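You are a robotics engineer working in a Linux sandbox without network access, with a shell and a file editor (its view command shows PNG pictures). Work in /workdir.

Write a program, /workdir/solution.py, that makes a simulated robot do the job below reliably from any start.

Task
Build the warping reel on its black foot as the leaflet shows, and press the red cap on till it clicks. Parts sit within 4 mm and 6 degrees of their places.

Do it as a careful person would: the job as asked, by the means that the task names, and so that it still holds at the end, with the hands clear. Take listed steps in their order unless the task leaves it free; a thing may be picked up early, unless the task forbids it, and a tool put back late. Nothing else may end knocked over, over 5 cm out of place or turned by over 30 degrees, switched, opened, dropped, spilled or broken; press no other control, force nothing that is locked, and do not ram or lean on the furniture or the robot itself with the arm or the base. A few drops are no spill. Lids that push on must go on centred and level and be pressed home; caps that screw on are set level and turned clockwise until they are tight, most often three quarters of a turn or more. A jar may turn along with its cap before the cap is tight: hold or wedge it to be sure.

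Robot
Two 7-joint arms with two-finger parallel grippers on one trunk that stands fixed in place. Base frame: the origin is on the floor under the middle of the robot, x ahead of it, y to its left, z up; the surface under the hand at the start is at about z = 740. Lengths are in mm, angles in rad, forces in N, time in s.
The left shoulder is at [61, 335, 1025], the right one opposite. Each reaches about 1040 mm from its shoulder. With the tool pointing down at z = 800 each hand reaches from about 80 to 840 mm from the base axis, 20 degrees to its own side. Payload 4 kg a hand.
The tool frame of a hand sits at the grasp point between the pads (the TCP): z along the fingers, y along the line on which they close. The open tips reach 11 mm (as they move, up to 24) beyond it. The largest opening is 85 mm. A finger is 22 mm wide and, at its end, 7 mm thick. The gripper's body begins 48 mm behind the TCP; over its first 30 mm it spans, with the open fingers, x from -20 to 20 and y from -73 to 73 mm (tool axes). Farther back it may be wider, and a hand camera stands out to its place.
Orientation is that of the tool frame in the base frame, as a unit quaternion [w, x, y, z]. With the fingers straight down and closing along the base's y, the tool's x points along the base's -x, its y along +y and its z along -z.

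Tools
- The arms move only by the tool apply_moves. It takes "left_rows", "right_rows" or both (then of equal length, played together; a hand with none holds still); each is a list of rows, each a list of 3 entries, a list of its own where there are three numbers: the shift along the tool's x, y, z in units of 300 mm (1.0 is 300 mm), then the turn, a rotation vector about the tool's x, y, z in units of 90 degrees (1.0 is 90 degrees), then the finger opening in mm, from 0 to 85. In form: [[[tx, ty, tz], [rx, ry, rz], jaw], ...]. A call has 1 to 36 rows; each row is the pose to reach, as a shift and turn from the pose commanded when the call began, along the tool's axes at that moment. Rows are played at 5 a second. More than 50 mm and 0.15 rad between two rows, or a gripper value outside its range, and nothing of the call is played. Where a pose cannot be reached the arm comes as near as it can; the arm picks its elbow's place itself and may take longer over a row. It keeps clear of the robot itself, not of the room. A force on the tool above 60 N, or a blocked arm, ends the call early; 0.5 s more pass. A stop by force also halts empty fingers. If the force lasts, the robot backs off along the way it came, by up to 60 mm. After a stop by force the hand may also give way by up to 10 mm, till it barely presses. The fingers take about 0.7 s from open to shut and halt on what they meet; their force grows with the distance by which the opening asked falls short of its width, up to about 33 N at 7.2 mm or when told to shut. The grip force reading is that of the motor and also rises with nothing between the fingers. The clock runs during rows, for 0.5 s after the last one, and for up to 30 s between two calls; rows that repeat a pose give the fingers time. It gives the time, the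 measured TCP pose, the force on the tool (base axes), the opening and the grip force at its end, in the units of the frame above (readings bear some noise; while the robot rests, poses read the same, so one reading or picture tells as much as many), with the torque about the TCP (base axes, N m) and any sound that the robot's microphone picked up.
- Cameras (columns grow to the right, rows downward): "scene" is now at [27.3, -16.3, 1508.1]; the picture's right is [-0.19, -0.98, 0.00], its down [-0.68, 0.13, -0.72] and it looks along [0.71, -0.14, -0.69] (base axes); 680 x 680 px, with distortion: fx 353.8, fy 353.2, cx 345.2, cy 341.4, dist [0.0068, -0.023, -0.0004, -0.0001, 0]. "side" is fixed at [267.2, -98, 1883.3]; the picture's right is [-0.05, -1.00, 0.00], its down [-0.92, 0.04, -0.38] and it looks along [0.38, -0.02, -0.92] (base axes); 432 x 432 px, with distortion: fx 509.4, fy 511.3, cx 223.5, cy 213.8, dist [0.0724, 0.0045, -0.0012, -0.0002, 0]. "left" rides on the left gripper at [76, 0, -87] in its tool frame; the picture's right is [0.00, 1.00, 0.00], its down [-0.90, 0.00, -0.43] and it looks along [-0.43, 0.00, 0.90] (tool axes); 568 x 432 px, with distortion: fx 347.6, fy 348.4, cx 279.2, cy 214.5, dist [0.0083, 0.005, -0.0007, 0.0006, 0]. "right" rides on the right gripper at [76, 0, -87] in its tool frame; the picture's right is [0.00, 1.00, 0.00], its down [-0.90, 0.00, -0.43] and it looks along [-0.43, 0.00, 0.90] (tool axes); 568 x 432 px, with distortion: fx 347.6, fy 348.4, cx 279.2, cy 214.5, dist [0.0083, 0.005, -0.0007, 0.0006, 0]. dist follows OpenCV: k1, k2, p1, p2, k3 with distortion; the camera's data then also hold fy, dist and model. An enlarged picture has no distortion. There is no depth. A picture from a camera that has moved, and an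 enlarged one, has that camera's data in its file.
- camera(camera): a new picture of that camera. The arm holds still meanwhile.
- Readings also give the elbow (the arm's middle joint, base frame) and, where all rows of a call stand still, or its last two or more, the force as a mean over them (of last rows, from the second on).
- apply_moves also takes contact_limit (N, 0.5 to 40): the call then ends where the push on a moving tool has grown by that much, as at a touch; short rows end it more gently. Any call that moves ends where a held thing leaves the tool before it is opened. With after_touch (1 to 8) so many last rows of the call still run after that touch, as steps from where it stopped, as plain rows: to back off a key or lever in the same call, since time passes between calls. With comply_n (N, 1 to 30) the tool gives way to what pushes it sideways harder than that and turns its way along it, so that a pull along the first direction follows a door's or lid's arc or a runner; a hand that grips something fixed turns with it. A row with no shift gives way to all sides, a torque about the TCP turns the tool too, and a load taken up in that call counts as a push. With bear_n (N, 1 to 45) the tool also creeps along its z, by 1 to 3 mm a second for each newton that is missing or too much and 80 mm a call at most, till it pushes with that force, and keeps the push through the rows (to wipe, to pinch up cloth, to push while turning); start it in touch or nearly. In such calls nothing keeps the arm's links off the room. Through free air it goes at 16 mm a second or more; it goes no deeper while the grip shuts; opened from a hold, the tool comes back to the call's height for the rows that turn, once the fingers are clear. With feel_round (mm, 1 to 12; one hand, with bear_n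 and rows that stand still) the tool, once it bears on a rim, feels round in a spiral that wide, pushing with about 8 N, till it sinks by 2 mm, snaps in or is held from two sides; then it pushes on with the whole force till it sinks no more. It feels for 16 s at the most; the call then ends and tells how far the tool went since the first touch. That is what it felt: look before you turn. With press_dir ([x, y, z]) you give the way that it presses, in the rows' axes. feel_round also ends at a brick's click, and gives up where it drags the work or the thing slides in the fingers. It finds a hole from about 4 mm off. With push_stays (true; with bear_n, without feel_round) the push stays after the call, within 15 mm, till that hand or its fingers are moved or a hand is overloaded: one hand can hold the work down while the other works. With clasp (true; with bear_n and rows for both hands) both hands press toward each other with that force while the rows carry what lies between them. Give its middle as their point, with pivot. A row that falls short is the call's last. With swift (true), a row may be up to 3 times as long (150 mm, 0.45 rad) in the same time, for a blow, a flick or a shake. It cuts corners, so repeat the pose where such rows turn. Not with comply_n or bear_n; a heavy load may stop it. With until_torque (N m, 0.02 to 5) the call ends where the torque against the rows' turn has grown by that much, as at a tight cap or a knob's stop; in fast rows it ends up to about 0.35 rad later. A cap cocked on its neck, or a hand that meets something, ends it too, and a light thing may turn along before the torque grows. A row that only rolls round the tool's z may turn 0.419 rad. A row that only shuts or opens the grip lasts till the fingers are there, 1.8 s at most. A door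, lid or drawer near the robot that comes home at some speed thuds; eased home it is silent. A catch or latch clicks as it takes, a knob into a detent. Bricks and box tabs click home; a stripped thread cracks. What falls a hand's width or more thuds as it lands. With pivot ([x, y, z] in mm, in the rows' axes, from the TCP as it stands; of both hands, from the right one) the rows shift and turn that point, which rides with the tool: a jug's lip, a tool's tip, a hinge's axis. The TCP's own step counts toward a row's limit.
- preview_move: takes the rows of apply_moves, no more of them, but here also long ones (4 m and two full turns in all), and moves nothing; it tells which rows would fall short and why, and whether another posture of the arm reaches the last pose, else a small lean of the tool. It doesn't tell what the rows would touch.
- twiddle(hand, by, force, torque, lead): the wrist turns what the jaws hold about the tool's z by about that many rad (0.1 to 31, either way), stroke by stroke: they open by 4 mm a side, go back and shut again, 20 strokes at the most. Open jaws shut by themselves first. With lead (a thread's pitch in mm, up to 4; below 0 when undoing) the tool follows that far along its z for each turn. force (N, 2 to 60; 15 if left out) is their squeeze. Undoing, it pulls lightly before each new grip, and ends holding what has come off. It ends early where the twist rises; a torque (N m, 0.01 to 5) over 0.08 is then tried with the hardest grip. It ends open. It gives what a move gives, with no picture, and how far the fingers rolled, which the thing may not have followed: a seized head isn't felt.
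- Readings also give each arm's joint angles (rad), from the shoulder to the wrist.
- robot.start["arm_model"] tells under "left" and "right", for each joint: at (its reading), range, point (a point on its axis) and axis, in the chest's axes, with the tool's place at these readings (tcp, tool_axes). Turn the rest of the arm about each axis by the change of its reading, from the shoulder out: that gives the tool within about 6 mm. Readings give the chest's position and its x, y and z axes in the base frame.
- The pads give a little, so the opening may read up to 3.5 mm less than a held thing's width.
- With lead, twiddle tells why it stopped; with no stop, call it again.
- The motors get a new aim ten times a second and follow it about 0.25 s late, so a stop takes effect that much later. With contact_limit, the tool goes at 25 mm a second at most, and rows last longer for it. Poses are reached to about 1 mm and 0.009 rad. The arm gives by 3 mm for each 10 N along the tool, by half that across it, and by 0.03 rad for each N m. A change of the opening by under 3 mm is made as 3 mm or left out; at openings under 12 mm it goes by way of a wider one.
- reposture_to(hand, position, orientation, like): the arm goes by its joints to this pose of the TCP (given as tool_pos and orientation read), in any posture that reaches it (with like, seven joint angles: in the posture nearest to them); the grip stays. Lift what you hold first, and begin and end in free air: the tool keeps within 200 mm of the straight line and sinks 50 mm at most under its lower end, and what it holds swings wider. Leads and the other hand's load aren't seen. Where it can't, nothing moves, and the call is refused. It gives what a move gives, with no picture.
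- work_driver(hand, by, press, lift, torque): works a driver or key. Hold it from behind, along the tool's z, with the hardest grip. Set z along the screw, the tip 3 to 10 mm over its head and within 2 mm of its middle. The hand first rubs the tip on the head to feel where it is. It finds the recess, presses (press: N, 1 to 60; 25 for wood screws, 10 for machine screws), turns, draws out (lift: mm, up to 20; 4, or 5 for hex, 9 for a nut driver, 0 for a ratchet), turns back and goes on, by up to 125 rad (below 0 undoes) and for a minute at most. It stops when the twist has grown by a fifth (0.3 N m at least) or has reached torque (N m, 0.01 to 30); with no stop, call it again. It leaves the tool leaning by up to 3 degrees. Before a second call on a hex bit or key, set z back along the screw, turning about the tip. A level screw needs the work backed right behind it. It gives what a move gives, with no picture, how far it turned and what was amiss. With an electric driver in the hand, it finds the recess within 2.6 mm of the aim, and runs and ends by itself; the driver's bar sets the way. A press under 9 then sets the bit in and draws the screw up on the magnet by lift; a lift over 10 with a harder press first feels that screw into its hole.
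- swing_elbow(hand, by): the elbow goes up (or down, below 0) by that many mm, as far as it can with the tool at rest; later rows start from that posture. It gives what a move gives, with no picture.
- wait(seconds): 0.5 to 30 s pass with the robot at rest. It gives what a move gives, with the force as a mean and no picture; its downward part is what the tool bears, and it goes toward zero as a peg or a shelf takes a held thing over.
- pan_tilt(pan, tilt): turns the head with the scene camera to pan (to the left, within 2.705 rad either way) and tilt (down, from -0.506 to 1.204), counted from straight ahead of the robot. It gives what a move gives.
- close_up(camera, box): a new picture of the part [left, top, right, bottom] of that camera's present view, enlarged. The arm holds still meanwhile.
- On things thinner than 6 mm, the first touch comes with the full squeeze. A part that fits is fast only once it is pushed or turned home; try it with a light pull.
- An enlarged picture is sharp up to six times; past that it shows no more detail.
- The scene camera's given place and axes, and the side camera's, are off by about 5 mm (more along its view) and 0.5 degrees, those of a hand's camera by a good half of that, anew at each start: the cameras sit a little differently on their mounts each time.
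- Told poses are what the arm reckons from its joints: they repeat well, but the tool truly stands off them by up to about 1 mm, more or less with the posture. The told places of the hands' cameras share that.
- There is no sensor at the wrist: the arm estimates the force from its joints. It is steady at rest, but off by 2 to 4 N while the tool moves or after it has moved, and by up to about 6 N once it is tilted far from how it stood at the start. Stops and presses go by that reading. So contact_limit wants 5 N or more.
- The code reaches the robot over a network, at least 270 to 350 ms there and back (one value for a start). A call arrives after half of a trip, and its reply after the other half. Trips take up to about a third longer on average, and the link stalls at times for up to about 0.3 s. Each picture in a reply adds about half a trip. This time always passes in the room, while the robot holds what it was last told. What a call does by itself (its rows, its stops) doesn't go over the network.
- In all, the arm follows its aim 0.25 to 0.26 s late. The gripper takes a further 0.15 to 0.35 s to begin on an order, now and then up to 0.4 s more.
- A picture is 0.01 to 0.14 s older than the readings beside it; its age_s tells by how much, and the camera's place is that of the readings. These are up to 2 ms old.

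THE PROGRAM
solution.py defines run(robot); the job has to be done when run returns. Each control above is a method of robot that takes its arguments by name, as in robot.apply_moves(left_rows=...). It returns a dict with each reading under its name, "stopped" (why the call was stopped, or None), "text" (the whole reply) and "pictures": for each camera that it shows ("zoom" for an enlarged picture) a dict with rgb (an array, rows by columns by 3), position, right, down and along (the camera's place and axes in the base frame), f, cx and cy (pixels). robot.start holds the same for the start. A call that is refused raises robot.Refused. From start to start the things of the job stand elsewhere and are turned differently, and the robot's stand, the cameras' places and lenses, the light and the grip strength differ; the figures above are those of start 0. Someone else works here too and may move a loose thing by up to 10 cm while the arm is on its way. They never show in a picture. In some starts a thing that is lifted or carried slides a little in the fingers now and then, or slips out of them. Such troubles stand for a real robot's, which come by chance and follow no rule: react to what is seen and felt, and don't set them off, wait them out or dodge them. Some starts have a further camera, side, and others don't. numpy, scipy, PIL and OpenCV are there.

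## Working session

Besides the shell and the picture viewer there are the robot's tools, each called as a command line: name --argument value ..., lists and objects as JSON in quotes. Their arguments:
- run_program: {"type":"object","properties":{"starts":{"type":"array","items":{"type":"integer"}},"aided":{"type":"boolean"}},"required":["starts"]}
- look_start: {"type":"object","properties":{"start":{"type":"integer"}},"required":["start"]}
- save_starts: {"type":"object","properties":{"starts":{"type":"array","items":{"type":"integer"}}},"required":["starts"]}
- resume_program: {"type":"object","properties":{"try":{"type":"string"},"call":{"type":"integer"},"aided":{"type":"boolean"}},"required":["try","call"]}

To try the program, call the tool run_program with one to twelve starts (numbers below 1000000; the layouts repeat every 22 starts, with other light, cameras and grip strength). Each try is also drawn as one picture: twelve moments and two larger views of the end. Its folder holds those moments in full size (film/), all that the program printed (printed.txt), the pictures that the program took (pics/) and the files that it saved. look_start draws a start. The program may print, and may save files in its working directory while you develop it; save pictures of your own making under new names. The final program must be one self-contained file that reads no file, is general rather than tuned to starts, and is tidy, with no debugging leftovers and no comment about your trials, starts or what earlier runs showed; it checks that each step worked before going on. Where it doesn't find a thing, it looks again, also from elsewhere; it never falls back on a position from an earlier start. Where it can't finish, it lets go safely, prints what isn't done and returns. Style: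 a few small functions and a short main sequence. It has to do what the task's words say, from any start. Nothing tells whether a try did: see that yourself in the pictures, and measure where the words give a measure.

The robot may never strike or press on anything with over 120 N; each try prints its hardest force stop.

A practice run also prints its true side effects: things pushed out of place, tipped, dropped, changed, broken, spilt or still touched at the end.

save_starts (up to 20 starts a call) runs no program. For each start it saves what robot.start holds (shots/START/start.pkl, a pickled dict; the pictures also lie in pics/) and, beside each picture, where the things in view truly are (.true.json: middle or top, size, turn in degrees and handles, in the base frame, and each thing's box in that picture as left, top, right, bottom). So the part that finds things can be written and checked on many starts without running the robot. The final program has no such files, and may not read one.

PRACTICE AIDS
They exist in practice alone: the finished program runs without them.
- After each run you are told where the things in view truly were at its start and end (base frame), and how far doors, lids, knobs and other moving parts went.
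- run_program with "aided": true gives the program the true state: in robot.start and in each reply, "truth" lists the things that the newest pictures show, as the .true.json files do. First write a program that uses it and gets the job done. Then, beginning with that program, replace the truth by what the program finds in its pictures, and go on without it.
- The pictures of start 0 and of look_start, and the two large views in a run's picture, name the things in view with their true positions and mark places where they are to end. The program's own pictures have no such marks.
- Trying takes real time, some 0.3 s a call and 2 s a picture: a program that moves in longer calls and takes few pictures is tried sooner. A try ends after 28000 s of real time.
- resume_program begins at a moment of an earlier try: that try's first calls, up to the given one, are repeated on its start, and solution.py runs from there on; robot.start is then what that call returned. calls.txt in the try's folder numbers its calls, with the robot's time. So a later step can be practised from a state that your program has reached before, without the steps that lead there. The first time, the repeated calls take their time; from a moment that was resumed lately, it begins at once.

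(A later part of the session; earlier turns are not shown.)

```bash
cd /workdir; cat dev/p3_find.py dev/p4_hand.py
```

```text
# ---------------------------------------------------------------- finding things in pictures

def flat_map(view, mask, z, centre, half, cell):
    """A mask laid out on a level plane round a centre (rows along x), and the place of each cell."""
    xs, ys = (np.arange(-h, h + 1, cell) + c for h, c in zip(half, centre))
    places = np.dstack([*np.meshgrid(xs, ys, indexing="ij"), np.full((len(xs), len(ys)), z)])
    return view.sample(mask, view.pixels(places)), places


def blobs(mask):
    """The mask's patches as arrays of (column, row), the largest first."""
    _, labels, stats, _ = cv2.connectedComponentsWithStats((mask > 0.5).astype(np.uint8))
    order = 1 + np.argsort(-stats[1:, cv2.CC_STAT_AREA])
    return [np.argwhere(labels == k)[:, ::-1] for k in order[:25] if stats[k, cv2.CC_STAT_AREA] > 12]


def unexplained(view, colour, known):
    """The table's pixels of a colour, but for those of known things of that colour and of the leaflet."""
    mask = view.colours[colour] * view.table
    cover = np.zeros(mask.shape, np.uint8)
    for thing in known:
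        for piece in thing.shape.pieces if thing.shape.colour in (colour, "") else ():
            outline = cv2.convexHull(np.clip(view.pixels(carry(thing.pose, piece)), -9000, 9000).astype(np.int32))
            cv2.fillConvexPoly(cover, outline, 1)
    return mask * (cv2.dilate(cover, np.ones((5, 5), np.uint8)) == 0)


def places_of(view, mask, z):
    """Where the mask's pixels lie on a level, as far as that is within the robot's range."""
    places = view.on_level(np.argwhere(mask > 0.5)[:, ::-1], z)
    return places[(np.abs(places[:, :2] - (650, 0)) < (420, 800)).all(1)]


def table_outline(view):
    """The corners of the green table top."""
    green, places = flat_map(view, view.colours["green"], TABLE_Z, (650, 0), (450, 900), 4)
    patches = blobs(cv2.erode(green, np.ones((3, 3), np.uint8)))
    cells = np.vstack([patch for patch in patches if len(patch) > len(patches[0]) / 20])
    corners = cv2.convexHull(places[cells[:, 1], cells[:, 0], :2].astype(np.float32))[:, 0]
    return np.c_[corners, np.full(len(corners), TABLE_Z)]


def find_foot(view):
    """The black foot: a round dark patch with green all round it."""
    dark, places = flat_map(view, view.colours["grey"], TABLE_Z + 12, (650, 0), (330, 550), 3)
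    green = flat_map(view, view.colours["green"], TABLE_Z + 12, (650, 0), (330, 550), 3)[0]
    radius = np.hypot(*np.mgrid[-34:35, -34:35]) * 3.0
    inside, around = radius < 72, (radius > 86) & (radius < 102)
    match = cv2.filter2D(dark, -1, inside / inside.sum()) * cv2.filter2D(green, -1, around / around.sum())
    foot = Thing(FOOT, shift(*places[np.unravel_index(match.argmax(), match.shape)][:2], TABLE_Z))
    return foot if match.max() > 0.3 and refit(foot, [view], [], 12, (5, 5, 0, 0, 0, 0), 0.3) else None


def find_leaflet(view, foot):
    """The leaflet, from the long pale strip that its lower edge makes on the table behind the foot."""
    pale = np.maximum(view.colours["white"], unexplained(view, "grey", [foot])) * view.table
    strips = best_bars([view], [cv2.morphologyEx(pale, cv2.MORPH_CLOSE, np.ones((5, 5)))], [], TABLE_Z, 420, 30, 0.35)
    guesses = [Thing(LEAFLET, frame(strip[:3, 3]) @ turn(z=wrapped(bearing(strip[:3, 1]), 180)) @ shift(-15))
               for strip in strips]
    guesses = [guess for guess in guesses if carry(inv(guess.pose), foot.at)[0] < -60][:4]
    return best_of(guesses, [view], [foot], (5, 5, 0, 0, 0, 3), 20)[0] if guesses else None


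def best_bars(views, masks, known, z, length, width, least):
    """Where bars of this size lie on a level, as far as the views' masks tell: their poses, the clearest first."""
    cell = max(2.0, length / 130, width / 40)
    covered = np.vstack([places_of(view, mask, z) for view, mask in zip(views, masks)])
    if len(covered) < 70:
        return []
    centre, half = (covered.min(0) + covered.max(0))[:2] / 2, np.ptp(covered, axis=0)[:2] / 2 + 60
    votes, voters = 0.004, 0.01
    for view, mask in zip(views, masks):
        flat, places = flat_map(view, mask, z, centre, half, cell)
        seen = view.shows(places.reshape(-1, 3), known).reshape(flat.shape)
        votes, voters = votes + flat * seen, voters + seen
    level = (votes / voters).astype(np.float32)
    count = int((np.hypot(length, width) / 2 + 16) / cell)
    x, y = np.mgrid[-count:count + 1, -count:count + 1] * cell
    yaws, matches = np.arange(-90, 90, 2.5), []
    for yaw in np.radians(yaws):
        along, across = np.abs(x * np.cos(yaw) + y * np.sin(yaw)), np.abs(y * np.cos(yaw) - x * np.sin(yaw))
        bar = (along < length / 2) & (across < width / 2)
        rim = (along < length / 2 + 14) & (across < width / 2 + 12) & ~bar
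        kernel = (bar / bar.sum() - 0.5 * rim / rim.sum()).astype(np.float32)
        matches.append(cv2.filter2D(level, -1, kernel, borderType=cv2.BORDER_CONSTANT))
    return peaks(places.reshape(-1, 3), yaws, np.reshape(matches, (len(yaws), -1)), length, width, least)


def peaks(places, yaws, matches, length, width, least):
    """The poses of the best matches, given for each yaw and place, that don't overlap one another."""
    yaw_at, match, poses = yaws[np.argmax(matches, 0)], np.max(matches, 0), []
    while match.max() > least and len(poses) < 8:
        poses.append(frame(places[match.argmax()]) @ turn(z=yaw_at[match.argmax()]))
        match[(np.abs(carry(inv(poses[-1]), places))[:, :2] < (length * 0.6, width)).all(1)] = 0
    return poses


def fit_lying(shape, bar, attitudes, views, others):
    """An arm or stave along a bar that was seen on a level; either end may rest on something higher."""
    half, eye = shape.corners.max(), np.mean([view.eye for view in views], axis=0)
    slack = (4, 4, 4, 2, 2, 3) if len(views) > 1 else (4, 4, 0, 0, 0, 3)
    best, most = None, 0.0
    for rises in [(0, 0), (15, 0), (0, 15), (15, 15), (32, 0), (0, 32), (55, 0), (0, 55), (40, 40)]:
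        ends = carry(bar, [(-half, 0, 0), (half, 0, 0)])
        ends += (eye - ends) * np.array(rises)[:, None] / (eye[2] - ends[:, 2:])
        along = unit(ends[1] - ends[0])
        level = frame(ends.mean(0)) @ turn(z=bearing(along)) @ turn(y=-np.degrees(np.arcsin(along[2])))
        guesses = [Thing(shape, level @ attitude) for attitude in attitudes]
        for guess in guesses:
            search([guess], views, others, 8, 3)
            slide(guess, views, others, 100)
        thing, score = best_of(guesses, views, others, slack, 2)
        best, most = (thing, score) if score > most else (best, most)
        if most > 0.7 or len(views) == 1:
            break
    return best if most > (0.5 if len(views) > 1 else 0.4) and colour_share(best, views, others) > 0.5 else None


def spot_arms(views, known):
    masks = [unexplained(view, "orange", known) for view in views]
    bars = [bar @ shift(z=-6) for bar in best_bars(views, masks, known, TABLE_Z + 21, 260, 28, 0.45)]
    attitudes, arms = [shift(z=2 * (roll % 180 > 0)) @ turn(x=roll) for roll in (0, 180, 90, 270)], []
    for k, bar in enumerate(bars):
        others = known + arms + [Thing(ARM, later @ shift(z=-2)) for later in bars[k + 1:]]
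        arm = fit_lying(ARM, bar, attitudes, views, others)
        arms += [arm] if arm and all(other.gap([arm.at]) > 4 for other in arms) else []
    return arms


def spot_lying_staves(views, known):
    """Staves are as pale as the boards that they may lie on, so they are looked for by their outlines."""
    view, staves = views[0], []
    wood = unexplained(view, "tan", [thing for thing in known if thing.shape is not RACK])
    places = places_of(view, cv2.morphologyEx(wood, cv2.MORPH_OPEN, np.ones((3, 3))), TABLE_Z + 12)
    places = np.unique(np.round(places / 4), axis=0) * 4
    if len(places) < 20:
        return []
    middle, yaws = view.on_level(np.array(wood.shape[::-1]) / 2, TABLE_Z + 12), np.arange(0, 180, 5)
    moves, blur = [frame(place - middle) for place in places], blur_for(3, middle, [view])
    matches = [edge_scores([Thing(STAVE, frame(middle) @ turn(z=yaw) @ turn(y=90))], [view], [], moves, blur)
               for yaw in yaws]
    for bar in peaks(places, yaws, matches, 120, 14, 0.3):
        staves.append(fit_lying(STAVE, bar, [turn(y=90)], views, known))
    staves = sorted(filter(None, staves), key=lambda stave: -likeness([stave], views, known))
    return [stave for k, stave in enumerate(staves) if all(other.gap([stave.at]) > 4 for other in staves[:k])]


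def round_places(views, shape, known, area):
    """The places of patches of the shape's colour that are about as large as it is, in all the views."""
    def rays(view):
        for patch in blobs(unexplained(view, shape.colour, known)):
            distance = norm(view.on_level(patch.mean(0), TABLE_Z + 11) - view.eye)
            if 0.2 < len(patch) * (distance / view.f) ** 2 / area < 2.2:
                yield view.rays(patch.mean(0))

    places = []
    for bundle in product(*(list(islice(rays(view), 4)) for view in views)):
        across = [np.eye(3) - np.outer(ray, ray) for ray in bundle]
        level = 1e-4 * np.outer(UP, UP)
        place = np.linalg.solve(sum(across) + level, sum(plane @ view.eye for plane, view in zip(across, views))
                                + level @ UP * (TABLE_Z + 11))
        if -15 < place[2] - TABLE_Z < 220 and norm(across[0] @ (place - views[0].eye)) < 8:
            places.append(place)
    return places


def spot_ring(views, known):
    """The ring; in bright light its patch may merge with a board in one of the views."""
    slack = (4, 4, 5, 10, 10, 0) if len(views) > 1 else (4, 4, 0, 0, 0, 0)
    places = round_places(views, RING, known, 2300)
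    places += [place for view in views if len(views) > 1 for place in round_places([view], RING, known, 2300)]
    if not places:
        return []
    ring, score = best_of([Thing(RING, frame(place)) for place in places], views, known, slack, 14)
    if len(views) > 1:
        leans = [(0, 0)] + list(product((10, 25), range(0, 360, 90)))
        ring, score = best_of(leaning(RING, ring.at, leans), views, known, slack, 2)
    return [ring] if score > 0.45 and colour_share(ring, views, known) > 0.45 else []


def spot_cap(views, known):
    """The cap; it may lie any way up, so many attitudes are tried."""
    places = round_places(views, CAP, known, 420)
    if not places or len(views) == 1:
        return [Thing(CAP, frame(place)) for place in places[:1]]
    leans = [(0, 0), (180, 0)] + [(tilt, heading) for tilt, step in ((25, 60), (50, 40), (88, 20), (150, 60))
                                  for heading in range(0, 360, step)]
    guesses = leaning(CAP, places[0], leans)
    guesses.sort(key=lambda cap: -edge_scores([cap], views, known, [np.eye(4)], blur_for(1.5, cap.at, views))[0])
    cap, score = best_of(guesses[:10], views, known, (2, 2, 2, 20, 20, 20), 2)
    return [cap] if score > 0.4 and colour_share(cap, views, known) > 0.5 else []


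def leaning(shape, place, leans):
    return [Thing(shape, frame(place) @ turn(z=heading) @ turn(y=tilt)) for tilt, heading in leans]


def spot_on_seat(shape, seat, views, known):
    """The part that sits on this seat. An arm may instead rest higher on the axle, or have sunk to the lower cross."""
    def doubles(arm):
        return any(other.shape is ARM and abs(arm.at[2] - other.at[2]) < 12
                   and abs(arm.pose[:3, 0] @ other.pose[:3, 0]) > 0.5 for other in known)

    levels = {seat[2, 3], seat[2, 3] + 17, TABLE_Z + LOWER_CROSS + 18} if shape is ARM else [seat[2, 3]]
    guesses = [Thing(shape, shift(z=level - seat[2, 3]) @ seat) for level in levels]
    if shape is STAVE:
        guesses += [Thing(shape, turn(*3 * lean, about=seat[:3, 3] - 69 * UP) @ seat) for lean in circle(1, 0, 0, 6)[:, :3]]
    for guess in guesses if shape is ARM else ():
        search([guess], views, known, 0, 90)
    part, score = best_of(guesses, views, known, (2, 2, 4, 2, 2, 3 * (shape is ARM)), 4,
                          lambda parts, *seen: 0 if shape is ARM and doubles(parts[0]) else likeness(parts, *seen))
    return [part] if score > 0.52 and colour_share(part, views, known) > 0.4 else []


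def rack_score(racks, views, others):
    """Like the edge score, with something added for staves that stand in the rack's holes."""
    staves = [Thing(STAVE, racks[0].pose @ shift(*hole)) for hole in RACK_HOLES]
    return edge_score(racks, views, others) + edge_scores(staves, views, [*racks, *others], [np.eye(4)], 2.0)[0] / 3


def find_rack(view, known):
    """The stave rack: a pale wooden plate with a block on it."""
    wood = cv2.morphologyEx(unexplained(view, "tan", known), cv2.MORPH_OPEN, np.ones((3, 3)))
    plates = best_bars([view], [wood], known, TABLE_Z + 6, 210, 160, 0.45)[:3]
    guesses = [Thing(RACK, plate @ shift(z=-6) @ turn(z=yaw)) for plate in plates for yaw in (0, 90, 180, 270)]
    if not guesses:
        return None
    for guess in guesses:
        search([guess], [view], known, 20, 12)
    rack, score = best_of(guesses, [view], known, (4, 4, 0, 0, 0, 3), 4, rack_score)
    return rack if score > 0.55 else None


def staves_in(rack, views, known):
    """The staves that stand in the rack."""
    staves = [Thing(STAVE, rack.pose @ shift(*hole)) for hole in RACK_HOLES]
    for stave in sorted(staves, key=lambda stave: norm(stave.at - views[0].eye)):
        others = known + [other for other in staves if other is not stave]
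        if not refit(stave, views, others, 0, (1, 1, 1, 1, 1, 0), 0.45) or colour_share(stave, views, others) < 0.6:
            staves.remove(stave)
    return staves


# ---------------------------------------------------------------- the hands

class Trouble(Exception):
    """A step went wrong, and has to be tried afresh."""


class Slipped(Trouble):
    """A part has left the fingers."""


def width_across(shape, tool):
    """How wide a part is between the fingers, given the tool's pose in the part's own axes."""
    return {RING: 54, STAVE: 18, CAP: 22}.get(shape) or (26 if abs(tool[1, 1]) > 0.7 else 18)


class Linkage:
    """The joints of an arm. It follows rows with the least turn of its joints, so its posture can be foreseen."""

    def __init__(self, model, chest):
        self.zero, self.ends = np.array(model["at"]), np.array(model["range"])
        self.points, self.axes = carry(chest, model["point"]), unit(np.array(model["axis"])) @ chest[:3, :3].T
        self.tool = chest @ frame(model["tcp"], np.transpose(model["tool_axes"]))

    def place(self, joints):
        """The tool's pose, a point on each joint's axis, and how each joint moves the tool."""
        turns = Rotation.from_rotvec(self.axes * (joints - self.zero)[:, None]).as_matrix()
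        steps = [frame(point - axes @ point, axes) for point, axes in zip(self.points, turns)]
        links = np.array(list(accumulate(steps, np.matmul)))
        tool, axes = links[-1] @ self.tool, np.einsum("kij,kj->ki", links[:, :3, :3], self.axes)
        points = np.einsum("kij,kj->ki", links[:, :3, :3], self.points) + links[:, :3, 3]
        return tool, points, np.hstack([np.cross(axes, tool[:3, 3] - points) / 300, axes])

    def leeway(self, joints, poses, sway):
        """At each of these poses, how far (in rad) the joints are from their ends and the elbow from hanging low.

        `sway` first moves the elbow aside, to allow for what can't be foreseen.
        """
        joints, leeway = joints + sway * np.linalg.svd(self.place(joints)[2].T)[2][-1], []
        for pose in poses:
            for _ in range(2):
                tool, points, slope = self.place(joints)
                miss = np.r_[(pose - tool)[:3, 3] / 300, np.radians(turn_of(pose @ inv(tool)))]
                joints += slope @ np.linalg.solve(slope.T @ slope + 0.001 * np.eye(6), miss)
            upper_arm, reach = points[[3, 5]] - points[1]
            droop = np.radians(angle_between(np.cross(reach, upper_arm), np.cross(reach, UP)))
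            room = np.minimum(joints - self.ends[:, 0], self.ends[:, 1] - joints) * (1, 1, 1, 5, 1, 3, 1)
            leeway.append(min(room.min(), 1.7 - droop))
        return np.array(leeway)


class Hand:
    """One arm with its gripper and its camera. Both hands share the newest readings."""

    def __init__(self, robot, name, readings):
        self.robot, self.name, self.readings = robot, name, readings
        self.side = 1 if name == "left" else -1
        chest = frame(readings["chest position"], np.transpose(readings["chest axes"]))
        self.linkage = Linkage(robot.start["arm_model"][name], chest)
        self.shoulder = self.linkage.points[1]
        self.aim, self.opening = self.pose, 85.0
        self.correction = np.eye(4)
        self.held, self.grip, self.heard = None, None, set()
        self.rest = shift(400, 560 * self.side, 1030) @ pointing(30 * self.side, 15)

    @property
    def pose(self):
        w, x, y, z = self.readings[self.name + "_orientation"]
        return frame(self.readings[self.name + "_tool_pos"], Rotation.from_quat([x, y, z, w]).as_matrix())

    @property
    def width(self):
        return self.readings[self.name + "_gripper_width"]

    @property
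    def joints(self):
        return np.array(self.readings[self.name + "_joint angles"])

    def note(self, reply):
        self.readings.update(reply)
        self.heard |= {sound for sound in ("snap", "click") if sound in reply["text"]}
        if self.held:
            self.held.pose = self.pose @ self.grip
        return reply

    def play(self, poses, **options):
        """Plays the poses as rows; tells whether they ran to the end."""
        rows = []
        for pose in poses:
            way = inv(self.aim) @ pose
            rows.append([list(way[:3, 3] / 300), list(turn_of(way) / 90), float(self.opening)])
        reply = self.note(self.robot.apply_moves(**{self.name + "_rows": rows}, **options))
        miss = inv(poses[-1]) @ self.pose
        arrived = not reply["stopped"] and norm(miss[:3, 3]) < 5 and norm(turn_of(miss)) < 3
        if arrived and "bear_n" not in options:
            self.aim = poses[-1]
        else:
            self.aim = frame(self.pose[:3, 3], poses[-1][:3, :3]) if norm(turn_of(miss)) < 1 else self.pose
        if self.held and (self.width < width_across(self.held.shape, inv(self.grip)) - 5
                          or "left the tool" in str(reply["stopped"])):
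            part, self.held = self.held, None
            raise Slipped(f"the {part.shape.name} slipped out of the fingers")
        return arrived

    def move(self, *targets, step=45.0, pause=0):
        """Moves straight from pose to pose, starting and ending softly; tells whether it got there."""
        poses = []
        for start, end in zip((self.aim, *targets), targets):
            way = inv(start) @ end
            count = int(np.ceil(1.57 * max(norm(way[:3, 3]) / step, norm(turn_of(way)) / 8) - 0.01))
            poses += [between(start, end, (1 - np.cos(np.pi * (k + 1) / count)) / 2) for k in range(count)]
            poses += [end] * (count > 0 and end is not targets[-1])
        poses += [targets[-1]] * pause
        return all(self.play(poses[k:k + 36]) for k in range(0, len(poses), 36))

    def feel(self, way, force, speed=25.0):
        """Shifts along a vector till the push grows by a force; tells whether the way was free."""
        count = min(int(np.ceil(norm(way) / (speed / 5))), 36)
        return self.play([shift(*way * (k + 1) / count) @ self.aim for k in range(count)], contact_limit=force)

    def press(self, force, **options):
        """Pushes straight down with a force."""
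        self.play([self.aim] * 6, bear_n=force, press_dir=list(-self.aim[2, :3]), **options)

    def settle(self, target, within=0.35):
        """Corrects what the arm's joints leave over, till the measured pose is the target."""
        for gain in (1.0, 0.8, 0.7, 0.7, 0.6):
            miss = inv(self.pose) @ target
            if norm(miss[:3, 3]) < within and norm(turn_of(miss)) < 0.4:
                return
            self.play([between(self.aim, self.aim @ miss, gain)] * 2)

    def set_fingers(self, opening):
        self.opening = opening
        self.play([self.aim] * 3)

    def facing(self, pose):
        """How far the tool is rolled from having its camera away from the shoulder."""
        return wrapped(heading_of(pose) - self.outward(pose[:3, 3] - WRIST_BEHIND * pose[:3, 2]))

    def reaches(self, pose, spare=17.0):
        """Whether the arm, with its elbow up, gets to a pose with some reach to spare."""
        wrist = pose[:3, 3] - WRIST_BEHIND * pose[:3, 2] - self.shoulder
        length = norm(wrist)
        if not 260 + spare < length < UPPER_ARM + FOREARM - spare or wrist[0] < 140:
            return False
        along = (length ** 2 + FOREARM ** 2 - UPPER_ARM ** 2) / (2 * length)
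        forearm = along * unit(wrist) - np.sqrt(FOREARM ** 2 - along ** 2) * unit(UP - wrist * wrist[2] / length ** 2)
        return angle_between(forearm, pose[:3, 2]) < 120 - spare / 2 and abs(self.facing(pose)) < 160 - spare

    def outward(self, point):
        """The heading from the shoulder to a point."""
        return bearing(point - self.shoulder)

    def solids(self, pose, opening=None):
        """The hand at a pose with what it holds, or empty with a given opening."""
        if opening is not None:
            return hand_at(pose, opening)
        if self.held:
            return [*hand_at(pose, self.width), Thing(self.held.shape, pose @ self.grip)]
        return hand_at(pose, self.opening)

    def clearance(self, pose, things, opening=None):
        """The least distance of the hand at a pose, and of what it holds, from the things and the table."""
        return min(min(solid.clearance(things), solid.lowest() - TABLE_Z) for solid in self.solids(pose, opening))

    def at_height(self, pose, height):
        """The pose with its lowest point this high over the table, drawn in as far as the arm's reach requires."""
        rise = TABLE_Z + height - min(solid.lowest() for solid in self.solids(pose))
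        pose = shift(z=rise if self.held else max(rise, 0)) @ pose
        inward = unit((self.shoulder - pose[:3, 3] + WRIST_BEHIND * pose[:3, 2]) * (1, 1, 0))
        drawn = (frame(inward * way) @ pose for way in range(0, 200, 10))
        return next((near for near in drawn if self.reaches(near)), pose)

    def ways(self, target, things):
        """The ways to the target that keep clear of the things: high with an empty hand, and low with a load."""
        start = self.aim
        ends = [(pose, self.clearance(pose, things)) for pose in (start, target)]

        def free(*poses):
            for a, b in zip(poses, poses[1:]):
                count = int(np.ceil(span(a, b) / 14))
                for k in sorted(range(1, count + 1), key=lambda k: -(k & -k)):
                    pose = between(a, b, k / count)
                    margin = min(16, *(gap - 1.5 + 0.04 * span(end, pose) for end, gap in ends))
                    if not (self.reaches(pose, 6) or span(start, pose) < 60) or self.clearance(pose, things) < margin:
                        return False
            return True

        def way_out(pose, height):
            steps = [pose @ shift(z=-way) for way in (0, 50, 110)]
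            steps += [aside(pose, swing, way) for way in (50, 100, 160) for swing in (180, 135, -135, 90, -90, 0)]
            ways = ([pose, step, self.at_height(step, height)] for step in steps)
            return next((way for way in ways if free(*way)), None)

        if span(start, target) < 260 and free(start, target):
            yield [target]
        for height in (55, 90, 130, 175, 220, 270) if self.held else (225, 270, 180, 130):
            if (leave := way_out(start, height)) and (arrive := way_out(target, height)):
                yield from (leave[1:] + via + arrive[::-1] for via in self.detours(leave[-1], arrive[-1], height)
                            if free(leave[-1], *via, arrive[-1]))

    def detours(self, start, end, height):
        """Poses to pass between two others, so that the wrist can go round its straight position on either side."""
        def held(pose, swing=0, tilt=12):
            return self.at_height(frame(pose[:3, 3]) @ pointing(self.outward(pose[:3, 3]) + swing, tilt), height)

        middle = between(start, end, 0.5)
        yield from ([], [held(middle)], [held(start), held(end)])
        for swing in (45, -45):
            yield from ([held(middle, swing, 35)], [held(start, swing, 40), held(start, swing, 10), held(end)])

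    def ease(self, poses):
        """The least leeway of the arm on a way, less what it lacks at the start, or else that at the end."""
        steps = [between(a, b, share) for a, b in zip([self.aim, *poses], poses)
                 for share in np.linspace(0, 1, 2 + int(span(a, b) / 20))]
        leeway = np.min([self.linkage.leeway(self.joints, steps, sway) for sway in (-0.25, 0.25)], axis=0)
        return min(leeway.min() + max(0.45 - leeway[0], 0), leeway[-1])

    def easiest(self, target, things, onward):
        """The first way that leaves the arm in a good posture, also for the poses that follow, or else the best."""
        best, most = None, -np.inf
        for way in islice(self.ways(target, things), 18):
            ease = self.ease([*way, *onward])
            best, most = (way, ease) if ease > most + 0.05 else (best, most)
            if most > 0.35:
                break
        if best is None:
            raise Trouble(f"there is no free way for the {self.name} hand")
        return best, most

    def travel(self, target, things, onward=(), pause=0):
        """Goes to the target. An empty hand whose arm is wound up first rises high and unwinds it."""
        way, ease = self.easiest(target, things, onward)
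        if ease < 0.1 and not self.held:
            self.move(*next(self.ways(self.at_height(self.aim, 380), things), [self.aim]))
            self.straighten()
            way, ease = self.easiest(target, things, onward)
            if ease < -0.1:
                raise Trouble(f"the {self.name} arm would run out of travel")
        if not self.move(*way, step=32 if self.held else 48, pause=pause):
            raise Trouble(f"the {self.name} hand was held up on its way")

    def straighten(self):
        """Goes to the rest pose by the joints, with the elbow up and the wrist unwound."""
        x, y, z, w = Rotation.from_matrix(self.rest[:3, :3]).as_quat()
        posture = [-0.6, 0.1, 0.0, 1.9, 0.0, 0.9, 0.1]
        if np.abs(self.joints - posture).max() > 0.45 and self.pose[2, 3] > TABLE_Z + 280:
            with suppress(self.robot.Refused):
                self.note(self.robot.reposture_to(hand=self.name, position=list(self.rest[:3, 3]),
                                                  orientation=[w, x, y, z], like=posture))
                self.aim = self.pose

    def park(self, things):
        if span(self.aim, self.rest) > 20:
            self.travel(self.rest, things)
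            self.straighten()

    def camera_pose(self, pose):
        return pose @ CAMERA_MOUNT @ self.correction

    def view(self, points=None):
        """A picture from the hand's camera: whole, or enlarged to show some points."""
        whole = self.robot.start["pictures"][self.name]
        part = points is not None and zoom_box(whole, self.camera_pose(self.pose), points)
        if part and part[2] - part[0] < 0.9 * whole["rgb"].shape[1]:
            picture = self.robot.close_up(camera=self.name, box=part)["pictures"]["zoom"]
        else:
            picture = self.robot.camera(camera=self.name)["pictures"][self.name]
        return View(picture, self.correction, hand_at(self.pose, self.width))

    def viewpoints(self, point, things, distances, tilts=(28, 40, 15, 55), swing=0.0, sidestep=0.0):
        """A pose from which the camera sees the point, or two that step aside by a share of the distance, or none."""
        for distance, tilt, off in product(distances, tilts, (0, 25, -25, 50, -50, 80, -80)):
            pose = pointing(self.outward(point) + swing + off, tilt)
            camera = self.camera_pose(pose)
            pose[:3, 3] = point - camera[:3, 3] - distance * unit(camera[:3, 2] - 0.1 * camera[:3, 1])
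            stands = [pose @ shift(y=y * distance) for y in {-sidestep, sidestep}]
            if all(self.reaches(stand) and self.clearance(stand, things) > 20 and not any(
                    thing.hides(np.array([point]), self.camera_pose(stand)[:3, 3], 6)[0] for thing in things
                    if thing.gap([point]) > 8) for stand in stands):
                return sorted(stands, key=lambda stand: norm(stand[:3, 3] - self.aim[:3, 3]))
        return []


def zoom_box(picture, camera_pose, points):
    """The part of a camera's picture that shows these points."""
    size, local = np.array(picture["rgb"].shape[1::-1]), carry(inv(camera_pose), points)
    pixels = picture["f"] * local[:, :2] / np.maximum(local[:, 2:], 1) + (picture["cx"], picture["cy"])
    half = size / 2 * np.clip((np.ptp(pixels, axis=0) / size).max(), 1 / 6, 1)
    middle = np.clip((pixels.min(0) + pixels.max(0)) / 2, half, size - half)
    return [int(round(value)) for value in (*(middle - half), *(middle + half))]
```

```bash
cd /workdir; cat dev/p5_grip.py dev/p6_bench.py
```

```text
# ---------------------------------------------------------------- choosing grips

HOVER = 42.0
BEST_TILT = {RING: 55, ARM: 35, STAVE: 28, CAP: 20}
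TILTS = (-35, -28, -20, -8, 8, 20, 28, 35, 42, 48, 52, 55, 58)


def level_frame(thing):
    """The thing's pose, turned by quarter turns so that its z points most nearly up."""
    pose = thing.pose if thing.shape is ARM else thing.pose @ turn(z=bearing(thing.pose[2]))
    quarters = [turn(x, y) for x, y in ((0, 0), (180, 0), (90, 0), (-90, 0), (0, 90), (0, -90))]
    return max((pose @ quarter for quarter in quarters), key=lambda level: level[2, 2])


def low_grip(tilt, width, height, depth):
    """The tool's pose round a spot: the pads' lowest corner at a height, and their middle at a depth over it."""
    pose, slope = pointing(0, tilt), np.tan(np.radians(abs(tilt)))
    ahead = (min(depth / slope, 22 * np.hypot(1, slope) - depth * slope) - depth * slope) / 2 * np.sign(tilt)
    corner = carry(pose, (-11 * np.sign(tilt), 0, tip_reach(width)))
    return frame((-ahead, 0, height) - corner) @ pose


def grips(thing):
    """The ways to take a part as it lies, each as a cost and the tool's pose in the part's own axes."""
    level = inv(thing.pose) @ level_frame(thing)
    on_end = thing.shape is not ARM and abs(level[2, 2]) > 0.9
    for heading in range(0, 360, 15 if on_end else 90):
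        side = level @ turn(z=heading)
        length, width, height = np.abs(carry(inv(side), thing.shape.corners)).max(0)
        if width > 30 or (thing.shape is not ARM and abs(side[2, 1]) > 0.5):
            continue
        if height > 30:
            yield from ((0, side @ shift(z=height - 32) @ pointing(0, tilt) @ shift(z=-6)) for tilt in TILTS)
            continue
        backs = {ARM: ((0, 46), (1.5, 58), (3, 72), (5, 98)), STAVE: ((0, 44), (0, -44), (3, 0))}.get(
            thing.shape, ((0, 0),) if on_end else ((0, 0), (1, 3), (1, -3), (3, 6), (3, -6)))
        for tilt, (cost, back), lift in product(TILTS, backs, (0, 1, 2, 3) if on_end else (0, 2)):
            tool = low_grip(tilt, 2 * width, min(0.275 * height, 2.2) + lift - height, min(height, 8))
            yield cost + 1.2 * lift, side @ shift(-back) @ tool


def variants(shape, pose):
    """All the poses that look the same as this one."""
    flips = [pose, pose @ turn(x=180)] if shape in (RING, STAVE) else [pose]
    return [flip @ turn(z=spin) for flip in flips for spin in range(0, 360, 180 if shape is ARM else 15)]


def tilt_of(tool):
    """How far the fingers are tilted from straight down toward the camera's side."""
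    return np.degrees(np.arctan2(tool[2, 0], -tool[2, 2]))


def awkwardness(hand, pose, rise):
    """The cost of coming down to a pose: for a rolled wrist, a stretched or cramped arm and slanting jaws."""
    if abs(pose[2, 1]) > 0.4 or not -42 < tilt_of(pose) < 72 or not (
            hand.reaches(pose) and hand.reaches(shift(z=rise + 8) @ pose)):
        return np.inf
    stretch = norm(pose[:3, 3] - WRIST_BEHIND * pose[:3, 2] - hand.shoulder)
    return (hand.facing(pose) / 50) ** 2 + max(stretch - 670, 380 - stretch, 0) / 25 + 4 * abs(pose[2, 1])


def crowding(hand, pose, opening, things, rise):
    """The cost of the things that the open hand passes on its way straight down to a pose."""
    gap = 7.0
    for z in (0, *np.linspace(9, rise, 2 + int(rise / 30))):
        gap = min(gap, hand.clearance(shift(z=z) @ pose, things, opening) + 6.5 * (z == 0))
        if gap < (7 if z == 0 else 1.5):
            return np.inf
    return 1.5 * (7 - gap)


def cheapest(options, further_cost):
    """Of (cost, option), the least total cost and its option, working out further costs only where needed."""
    least, best = np.inf, None
    for cost, option in sorted(options, key=lambda option: option[0]):
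        if cost >= least - 0.3:
            break
        total = cost + further_cost(option)
        least, best = (total, option) if total < least else (least, best)
    return least, best


class Goal:
    """A place to bring a part to: straight down from `rise` over it, with the camera on top if it is a seat."""

    def __init__(self, shape, pose, rise, is_seat):
        self.shape, self.pose, self.rise, self.is_seat = shape, pose, rise, is_seat
        self.variants = np.array(variants(shape, pose))

    def tilt_costs(self, tool):
        """For each variant of the goal, the cost of the tilt that the tool would have there."""
        tools = (self.variants @ tool).transpose(1, 2, 0)
        tilts, level = tilt_of(tools), np.abs(tools[2, 1]) < 0.3
        if self.is_seat:
            return np.where(level & (tilts > 14) & (tilts < 72), np.abs(tilts - BEST_TILT[self.shape]) / 5, np.inf)
        return np.where(level & (tilts > -42) & (tilts < 62), 0.0, np.inf)

    def best(self, hand, tool, things):
        """The cost of bringing the part here with this grip, and the variant of the goal to take for it."""
        opening = width_across(self.shape, tool) + 10
        options = [(awkwardness(hand, pose @ tool, self.rise), pose)
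                   for cost, pose in zip(self.tilt_costs(tool), self.variants)
                   if cost < np.inf and hand.reaches(aside(pose @ tool, 180, 70 * self.is_seat, self.rise))]
        return cheapest(options, lambda pose: crowding(hand, pose @ tool, opening, things, self.rise))


def best_grip(hand, thing, tools, goal, things, balked):
    """The cost and the best of these grips with which the hand can both take the part and bring it to the goal."""
    onward, options = {}, []
    for cost, tool in tools:
        cost += goal.tilt_costs(tool).min()
        if cost < np.inf and all(span(pose, thing.pose @ tool) > 40 for pose in balked):
            options.append((cost + awkwardness(hand, thing.pose @ tool, HOVER), tool))

    def further_cost(tool):
        alike = tuple(np.round([*tool[2], norm(tool[:2, 3])], 2))
        if alike not in onward:
            onward[alike] = goal.best(hand, tool, things)[0]
        if onward[alike] == np.inf:
            return np.inf
        return onward[alike] + crowding(hand, thing.pose @ tool, width_across(thing.shape, tool) + 13, things, HOVER)

    return cheapest(options, further_cost)


# ---------------------------------------------------------------- the work bench

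ORDER = (RING, ARM, ARM, STAVE, STAVE, STAVE, STAVE, ARM, ARM, CAP)


class Bench:
    """What is known of the things on the table, and the looks that keep it up to date."""

    def __init__(self, robot):
        self.robot, readings = robot, dict(robot.start)
        self.left, self.right = self.hands = Hand(robot, "left", readings), Hand(robot, "right", readings)
        self.head_picture = self.overview = self.table = self.foot = self.leaflet = self.rack = None
        self.head_correction = np.eye(4)
        self.built, self.loose, self.balked = [], [], []

    def parts(self, shape):
        return [part for part in self.built if part.shape is shape]

    def fixed(self):
        return [thing for thing in (self.foot, self.leaflet, self.rack, *self.built) if thing]

    def things(self, but=None):
        return [thing for thing in self.fixed() + self.loose if thing is not but]

    def next_shape(self):
        return ORDER[len(self.built)] if len(self.built) < len(ORDER) else None

    def missing(self, shape):
        """How many parts of this shape are neither on the reel nor known to lie somewhere."""
        return ORDER.count(shape) - sum(part.shape is shape for part in self.built + self.loose)

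    def hands_for(self, point):
        return sorted(self.hands, key=lambda hand: norm(point - hand.shoulder))

    def bring_in(self, hand):
        """Gets the other hand out of this one's way."""
        for other in self.hands:
            if other is not hand:
                other.park(self.things())

    def get_ready(self):
        self.find_fixtures()
        self.survey()
        seen_at, eye = self.foot.at.copy(), View(self.head_picture).pose
        self.calibrate(self.left)
        self.calibrate(self.right)
        offset = frame(self.foot.at - seen_at)
        self.head_correction = inv(eye) @ offset @ eye @ self.head_correction
        self.table = carry(offset, self.table)
        move_all([thing for thing in self.things() if thing is not self.foot], offset)

    def find_fixtures(self):
        """Finds the table, the foot and the leaflet with the head's camera."""
        for hand in self.hands:
            if self.foot is None:
                hand.move(frame(hand.rest[:3, 3], hand.aim[:3, :3]))
                hand.straighten()
            hand.park(self.things())
        for pan, tilt in ((0, 0.85), (0.15, 0.7), (-0.15, 0.95)):
            self.left.note(self.robot.pan_tilt(pan=pan, tilt=tilt))
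            self.head_picture = self.robot.camera(camera="scene")["pictures"]["scene"]
            view = View(self.head_picture, self.head_correction)
            self.table, self.foot = table_outline(view), find_foot(view)
            self.leaflet = self.foot and find_leaflet(view.keep_to(self.table), self.foot)
            if self.leaflet:
                return
        raise Trouble("the foot and the leaflet are not in sight")

    def calibrate(self, hand):
        """Works out how the hand's camera sits on its mount, from looks at the foot."""
        self.bring_in(hand)
        marks, sights = np.array([(0, 0, 12), (0, 0, AXLE_TOP - 8)]), []
        for swing, tilt, distance in ((0, 45, 300), (45, 58, 230), (0, 28, 290), (-45, 58, 230)):
            for pose in hand.viewpoints(self.foot.at + 80 * UP, self.things(), (distance, distance + 40),
                                        (tilt, tilt + 10), swing):
                hand.travel(pose, self.things(), pause=1)
                view, foot = hand.view(), Thing(FOOT, self.foot.pose)
                if (refit(foot, [view], [], 8 if sights else 30, (5, 5, 5, 0, 0, 0), 0.45)
                        and fit([foot], [view], [], (5, 5, 5, 1, 1, 0)) > 0.5):
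                    sights.append((view.pose, carry(inv(view.pose) @ foot.pose, marks)))
                    self.foot.pose = shift(*foot.at[:2], TABLE_Z)
        if len(sights) < 2:
            raise Trouble(f"the {hand.name} hand's camera doesn't see the foot")

        def misses(values):
            correction, foot = shift(*values[:3]) @ turn(*values[3:6]), shift(*values[6:], TABLE_Z)
            errors = [(carry(inv(pose @ correction) @ foot, marks) - seen) / (0.5, 0.5, 0.8) for pose, seen in sights]
            return np.r_[np.ravel(errors), values[:6] / (2, 2, 3, 0.25, 0.25, 0.25)]

        values = least_squares(misses, np.r_[np.zeros(6), self.foot.at[:2]], loss="soft_l1").x
        hand.correction = hand.correction @ shift(*values[:3]) @ turn(*values[3:6])
        self.foot.pose = shift(*values[6:], TABLE_Z)

    def survey(self):
        """Looks over the whole table with the head's camera, with both hands out of the way."""
        for hand in self.hands:
            hand.park(self.things())
        corners = box((400, 880), self.foot.at[1] + np.array([-560, 620]), (TABLE_Z,))
        part = zoom_box(self.head_picture, View(self.head_picture).pose, corners)
        picture = self.robot.close_up(camera="scene", box=part)["pictures"]["zoom"]
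        self.overview = View(picture, self.head_correction).keep_to(self.table)
        self.follow_reel([self.overview], [], 110, 180)
        self.scan([self.overview], ARM)
        self.rack = find_rack(self.overview, [thing for thing in self.things(but=self.rack)
                                              if thing.shape is not STAVE or thing in self.built]) or self.rack
        for shape in (RING, CAP, STAVE):
            self.scan([self.overview], shape)

    def inspect(self, point, shape, close):
        """Looks at a place from two sides with a hand's camera, and notes the parts of this shape there."""
        radius = {RING: 75, CAP: 50}.get(shape) if close else None
        distances, sidestep = ((200, 250, 300, 350), 0.4) if radius else ((300, 350, 400), 0.25)
        for hand in self.hands_for(point):
            stands, views = hand.viewpoints(point, self.things(), distances, sidestep=sidestep), []
            for pose in stands:
                self.bring_in(hand)
                hand.travel(pose, self.things())
                views.append(hand.view(radius and ball(point, radius)).keep_to(self.table))
            if views:
                if self.rack:
                    refit(self.rack, views, self.things(but=self.rack), 8, (3, 3, 0, 0, 0, 1), 0.5)
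                return self.scan(views, shape, sure=bool(radius) or shape in (ARM, STAVE))

    def scan(self, views, shape, sure=False):
        """Replaces what is known of the loose parts of this shape by what the views show."""
        found = self.check_seat(views, sure) if shape is self.next_shape() and shape is not CAP else []
        known = [thing for thing in self.things() if thing in self.fixed() or thing.shape is not shape]
        unseen = [old for old in self.loose if old.shape is shape
                  and not all(view.shows(ball(old.at, 12), known).any() for view in views)]
        wanted = ORDER.count(shape) - len(self.parts(shape))
        if shape is STAVE and self.rack:
            found += staves_in(self.rack, views, known + found)
        if len(found) < wanted:
            spot = {ARM: spot_arms, RING: spot_ring, CAP: spot_cap, STAVE: spot_lying_staves}[shape]
            found += spot(views, known + found)
        for thing in found:
            thing.sure = sure
        found += [old for old in unseen if all(norm(new.at - old.at) > 22 for new in found + self.parts(shape))]
        self.loose = [thing for thing in self.loose if thing.shape is not shape] + found[:wanted]

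    def check_seat(self, views, sure, seat=None):
        """Looks for the next part at its seat. If it surely sits right it counts to the reel, and else it is given."""
        shape, seat = self.next_shape(), self.seat().pose if seat is None else seat
        found = spot_on_seat(shape, seat, views, self.fixed())
        for part in found if sure else ():
            spin = turn_of(inv(seat) @ part.pose)[2] * (shape is ARM)
            if (abs(part.at[2] - seat[2, 3]) < 7 and angle_between(part.pose[:3, 2], seat[:3, 2]) < 7
                    and (abs(spin) < 20 or not self.parts(ARM))):
                self.built.append(Thing(shape, seat @ turn(z=spin)))
                return []
        return found

    def follow_reel(self, views, others, reach=10, spin=25):
        """Brings the place of the reel, and the turn of each of its arms, up to date."""
        reel, arms, staves = [self.foot, *self.built], self.parts(ARM), self.parts(STAVE)
        foot = Thing(FOOT, self.foot.pose)
        if not any(refit(foot, views[:1], others + self.built, way, (3, 3, 0, 0, 0, 0), 0.42) for way in (10, reach)):
            raise Trouble("the foot is not where it was")
        move_all(reel, frame((foot.at - self.foot.at) * (1, 1, 0)))
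        if arms:
            search(arms + staves, views[:1], others + [self.foot], 0, spin)
        for side in range(min(len(arms), 2)):
            group = arms[side::2] + staves[2 * side:2 * side + 2]
            fit(group, views, others + [part for part in reel if part not in group], (0, 0, 0, 0, 0, 2))

    def seat(self):
        """Where the next part belongs."""
        shape, arms = self.next_shape(), self.parts(ARM)
        count = len(self.parts(shape))
        if shape is STAVE:
            hole = carry(arms[count // 2].pose, (HOLE_X * (1 - 2 * (count % 2)), 0, 0))
            return Goal(shape, shift(*hole[:2], TABLE_Z + LOWER_CROSS + 69), 25, True)
        level = {RING: BOSS_TOP + 4, CAP: CAP_LEVEL, ARM: LOWER_CROSS if count < 2 else UPPER_CROSS}[shape]
        pose = shift(*self.foot.at[:2], TABLE_Z + level)
        if shape is ARM:
            yaw = bearing(arms[max(count - 2, 0)].pose[:3, 0]) + 90 * (count == 1) if count else self.first_yaw()
            pose = pose @ turn(z=yaw) @ turn(x=180 * (count % 2))
        return Goal(shape, pose, TABLE_Z + AXLE_TOP + 8 - Thing(shape, pose).lowest(), True)

    def first_yaw(self):
        """The turn for the lower cross that is clear of the leaflet and within the left hand's reach."""
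        def cost(yaw):
            poses = [shift(*self.foot.at[:2], TABLE_Z + LOWER_CROSS) @ turn(z=yaw + side) for side in (0, 90)]
            room = min(Thing(ARM, pose).clearance([self.leaflet, *filter(None, [self.rack])]) for pose in poses)
            return (30 - room) / 3 + sum(min(awkwardness(self.left, pose @ shift(-53, 0, 18) @ pointing(0, 42), 176), 50)
                                         for pose in poses)
        return min(range(-110, 0, 5), key=cost)

    def resting_places(self, shape):
        """Where a part can be put down: in the rack, or on the bare table in ways that may lead to a better grip."""
        for hole in RACK_HOLES if shape is STAVE and self.rack else ():
            if Thing(STAVE, self.rack.pose @ shift(*hole)).clearance(self.things(but=self.rack)) > 15:
                yield Goal(shape, self.rack.pose @ shift(*hole), 25, False)
        attitudes = {RING: [turn()], STAVE: [turn(y=90)], CAP: [turn(), turn(y=90)],
                     ARM: [turn(x=180 * (len(self.parts(ARM)) % 2)), turn(y=90)]}[shape]
        spots = sorted(product((470, 530), range(-400, 401, 100)), key=lambda spot: abs(abs(spot[1]) - 240) + spot[0] / 2)
        for attitude in attitudes:
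            yaws = (0,) if attitude[2, 2] > 0.9 and shape is not ARM else (0, 90, 180, 270, 45, 135, 225, 315)
            for yaw, side in product(yaws, (1, -1)):
                poses = (shift(*spot, TABLE_Z - Thing(shape, attitude).lowest()) @ turn(z=yaw) @ attitude
                         for spot in spots if spot[1] * side > 0)
                yield from (Goal(shape, pose, HOVER, False) for pose in islice(filter(
                    lambda pose: self.is_bare(Thing(shape, pose)), poses), 1))

    def is_bare(self, thing):
        """Whether the table is bare under and round a thing."""
        ground = np.vstack([carry(thing.pose, thing.shape.skin) + step for step in ball(0, 30)])
        ground[:, 2] = TABLE_Z
        green = self.overview.sample(self.overview.colours["green"], self.overview.pixels(ground))
        return green.mean() > 0.97 and thing.clearance(self.things()) >= 30
```

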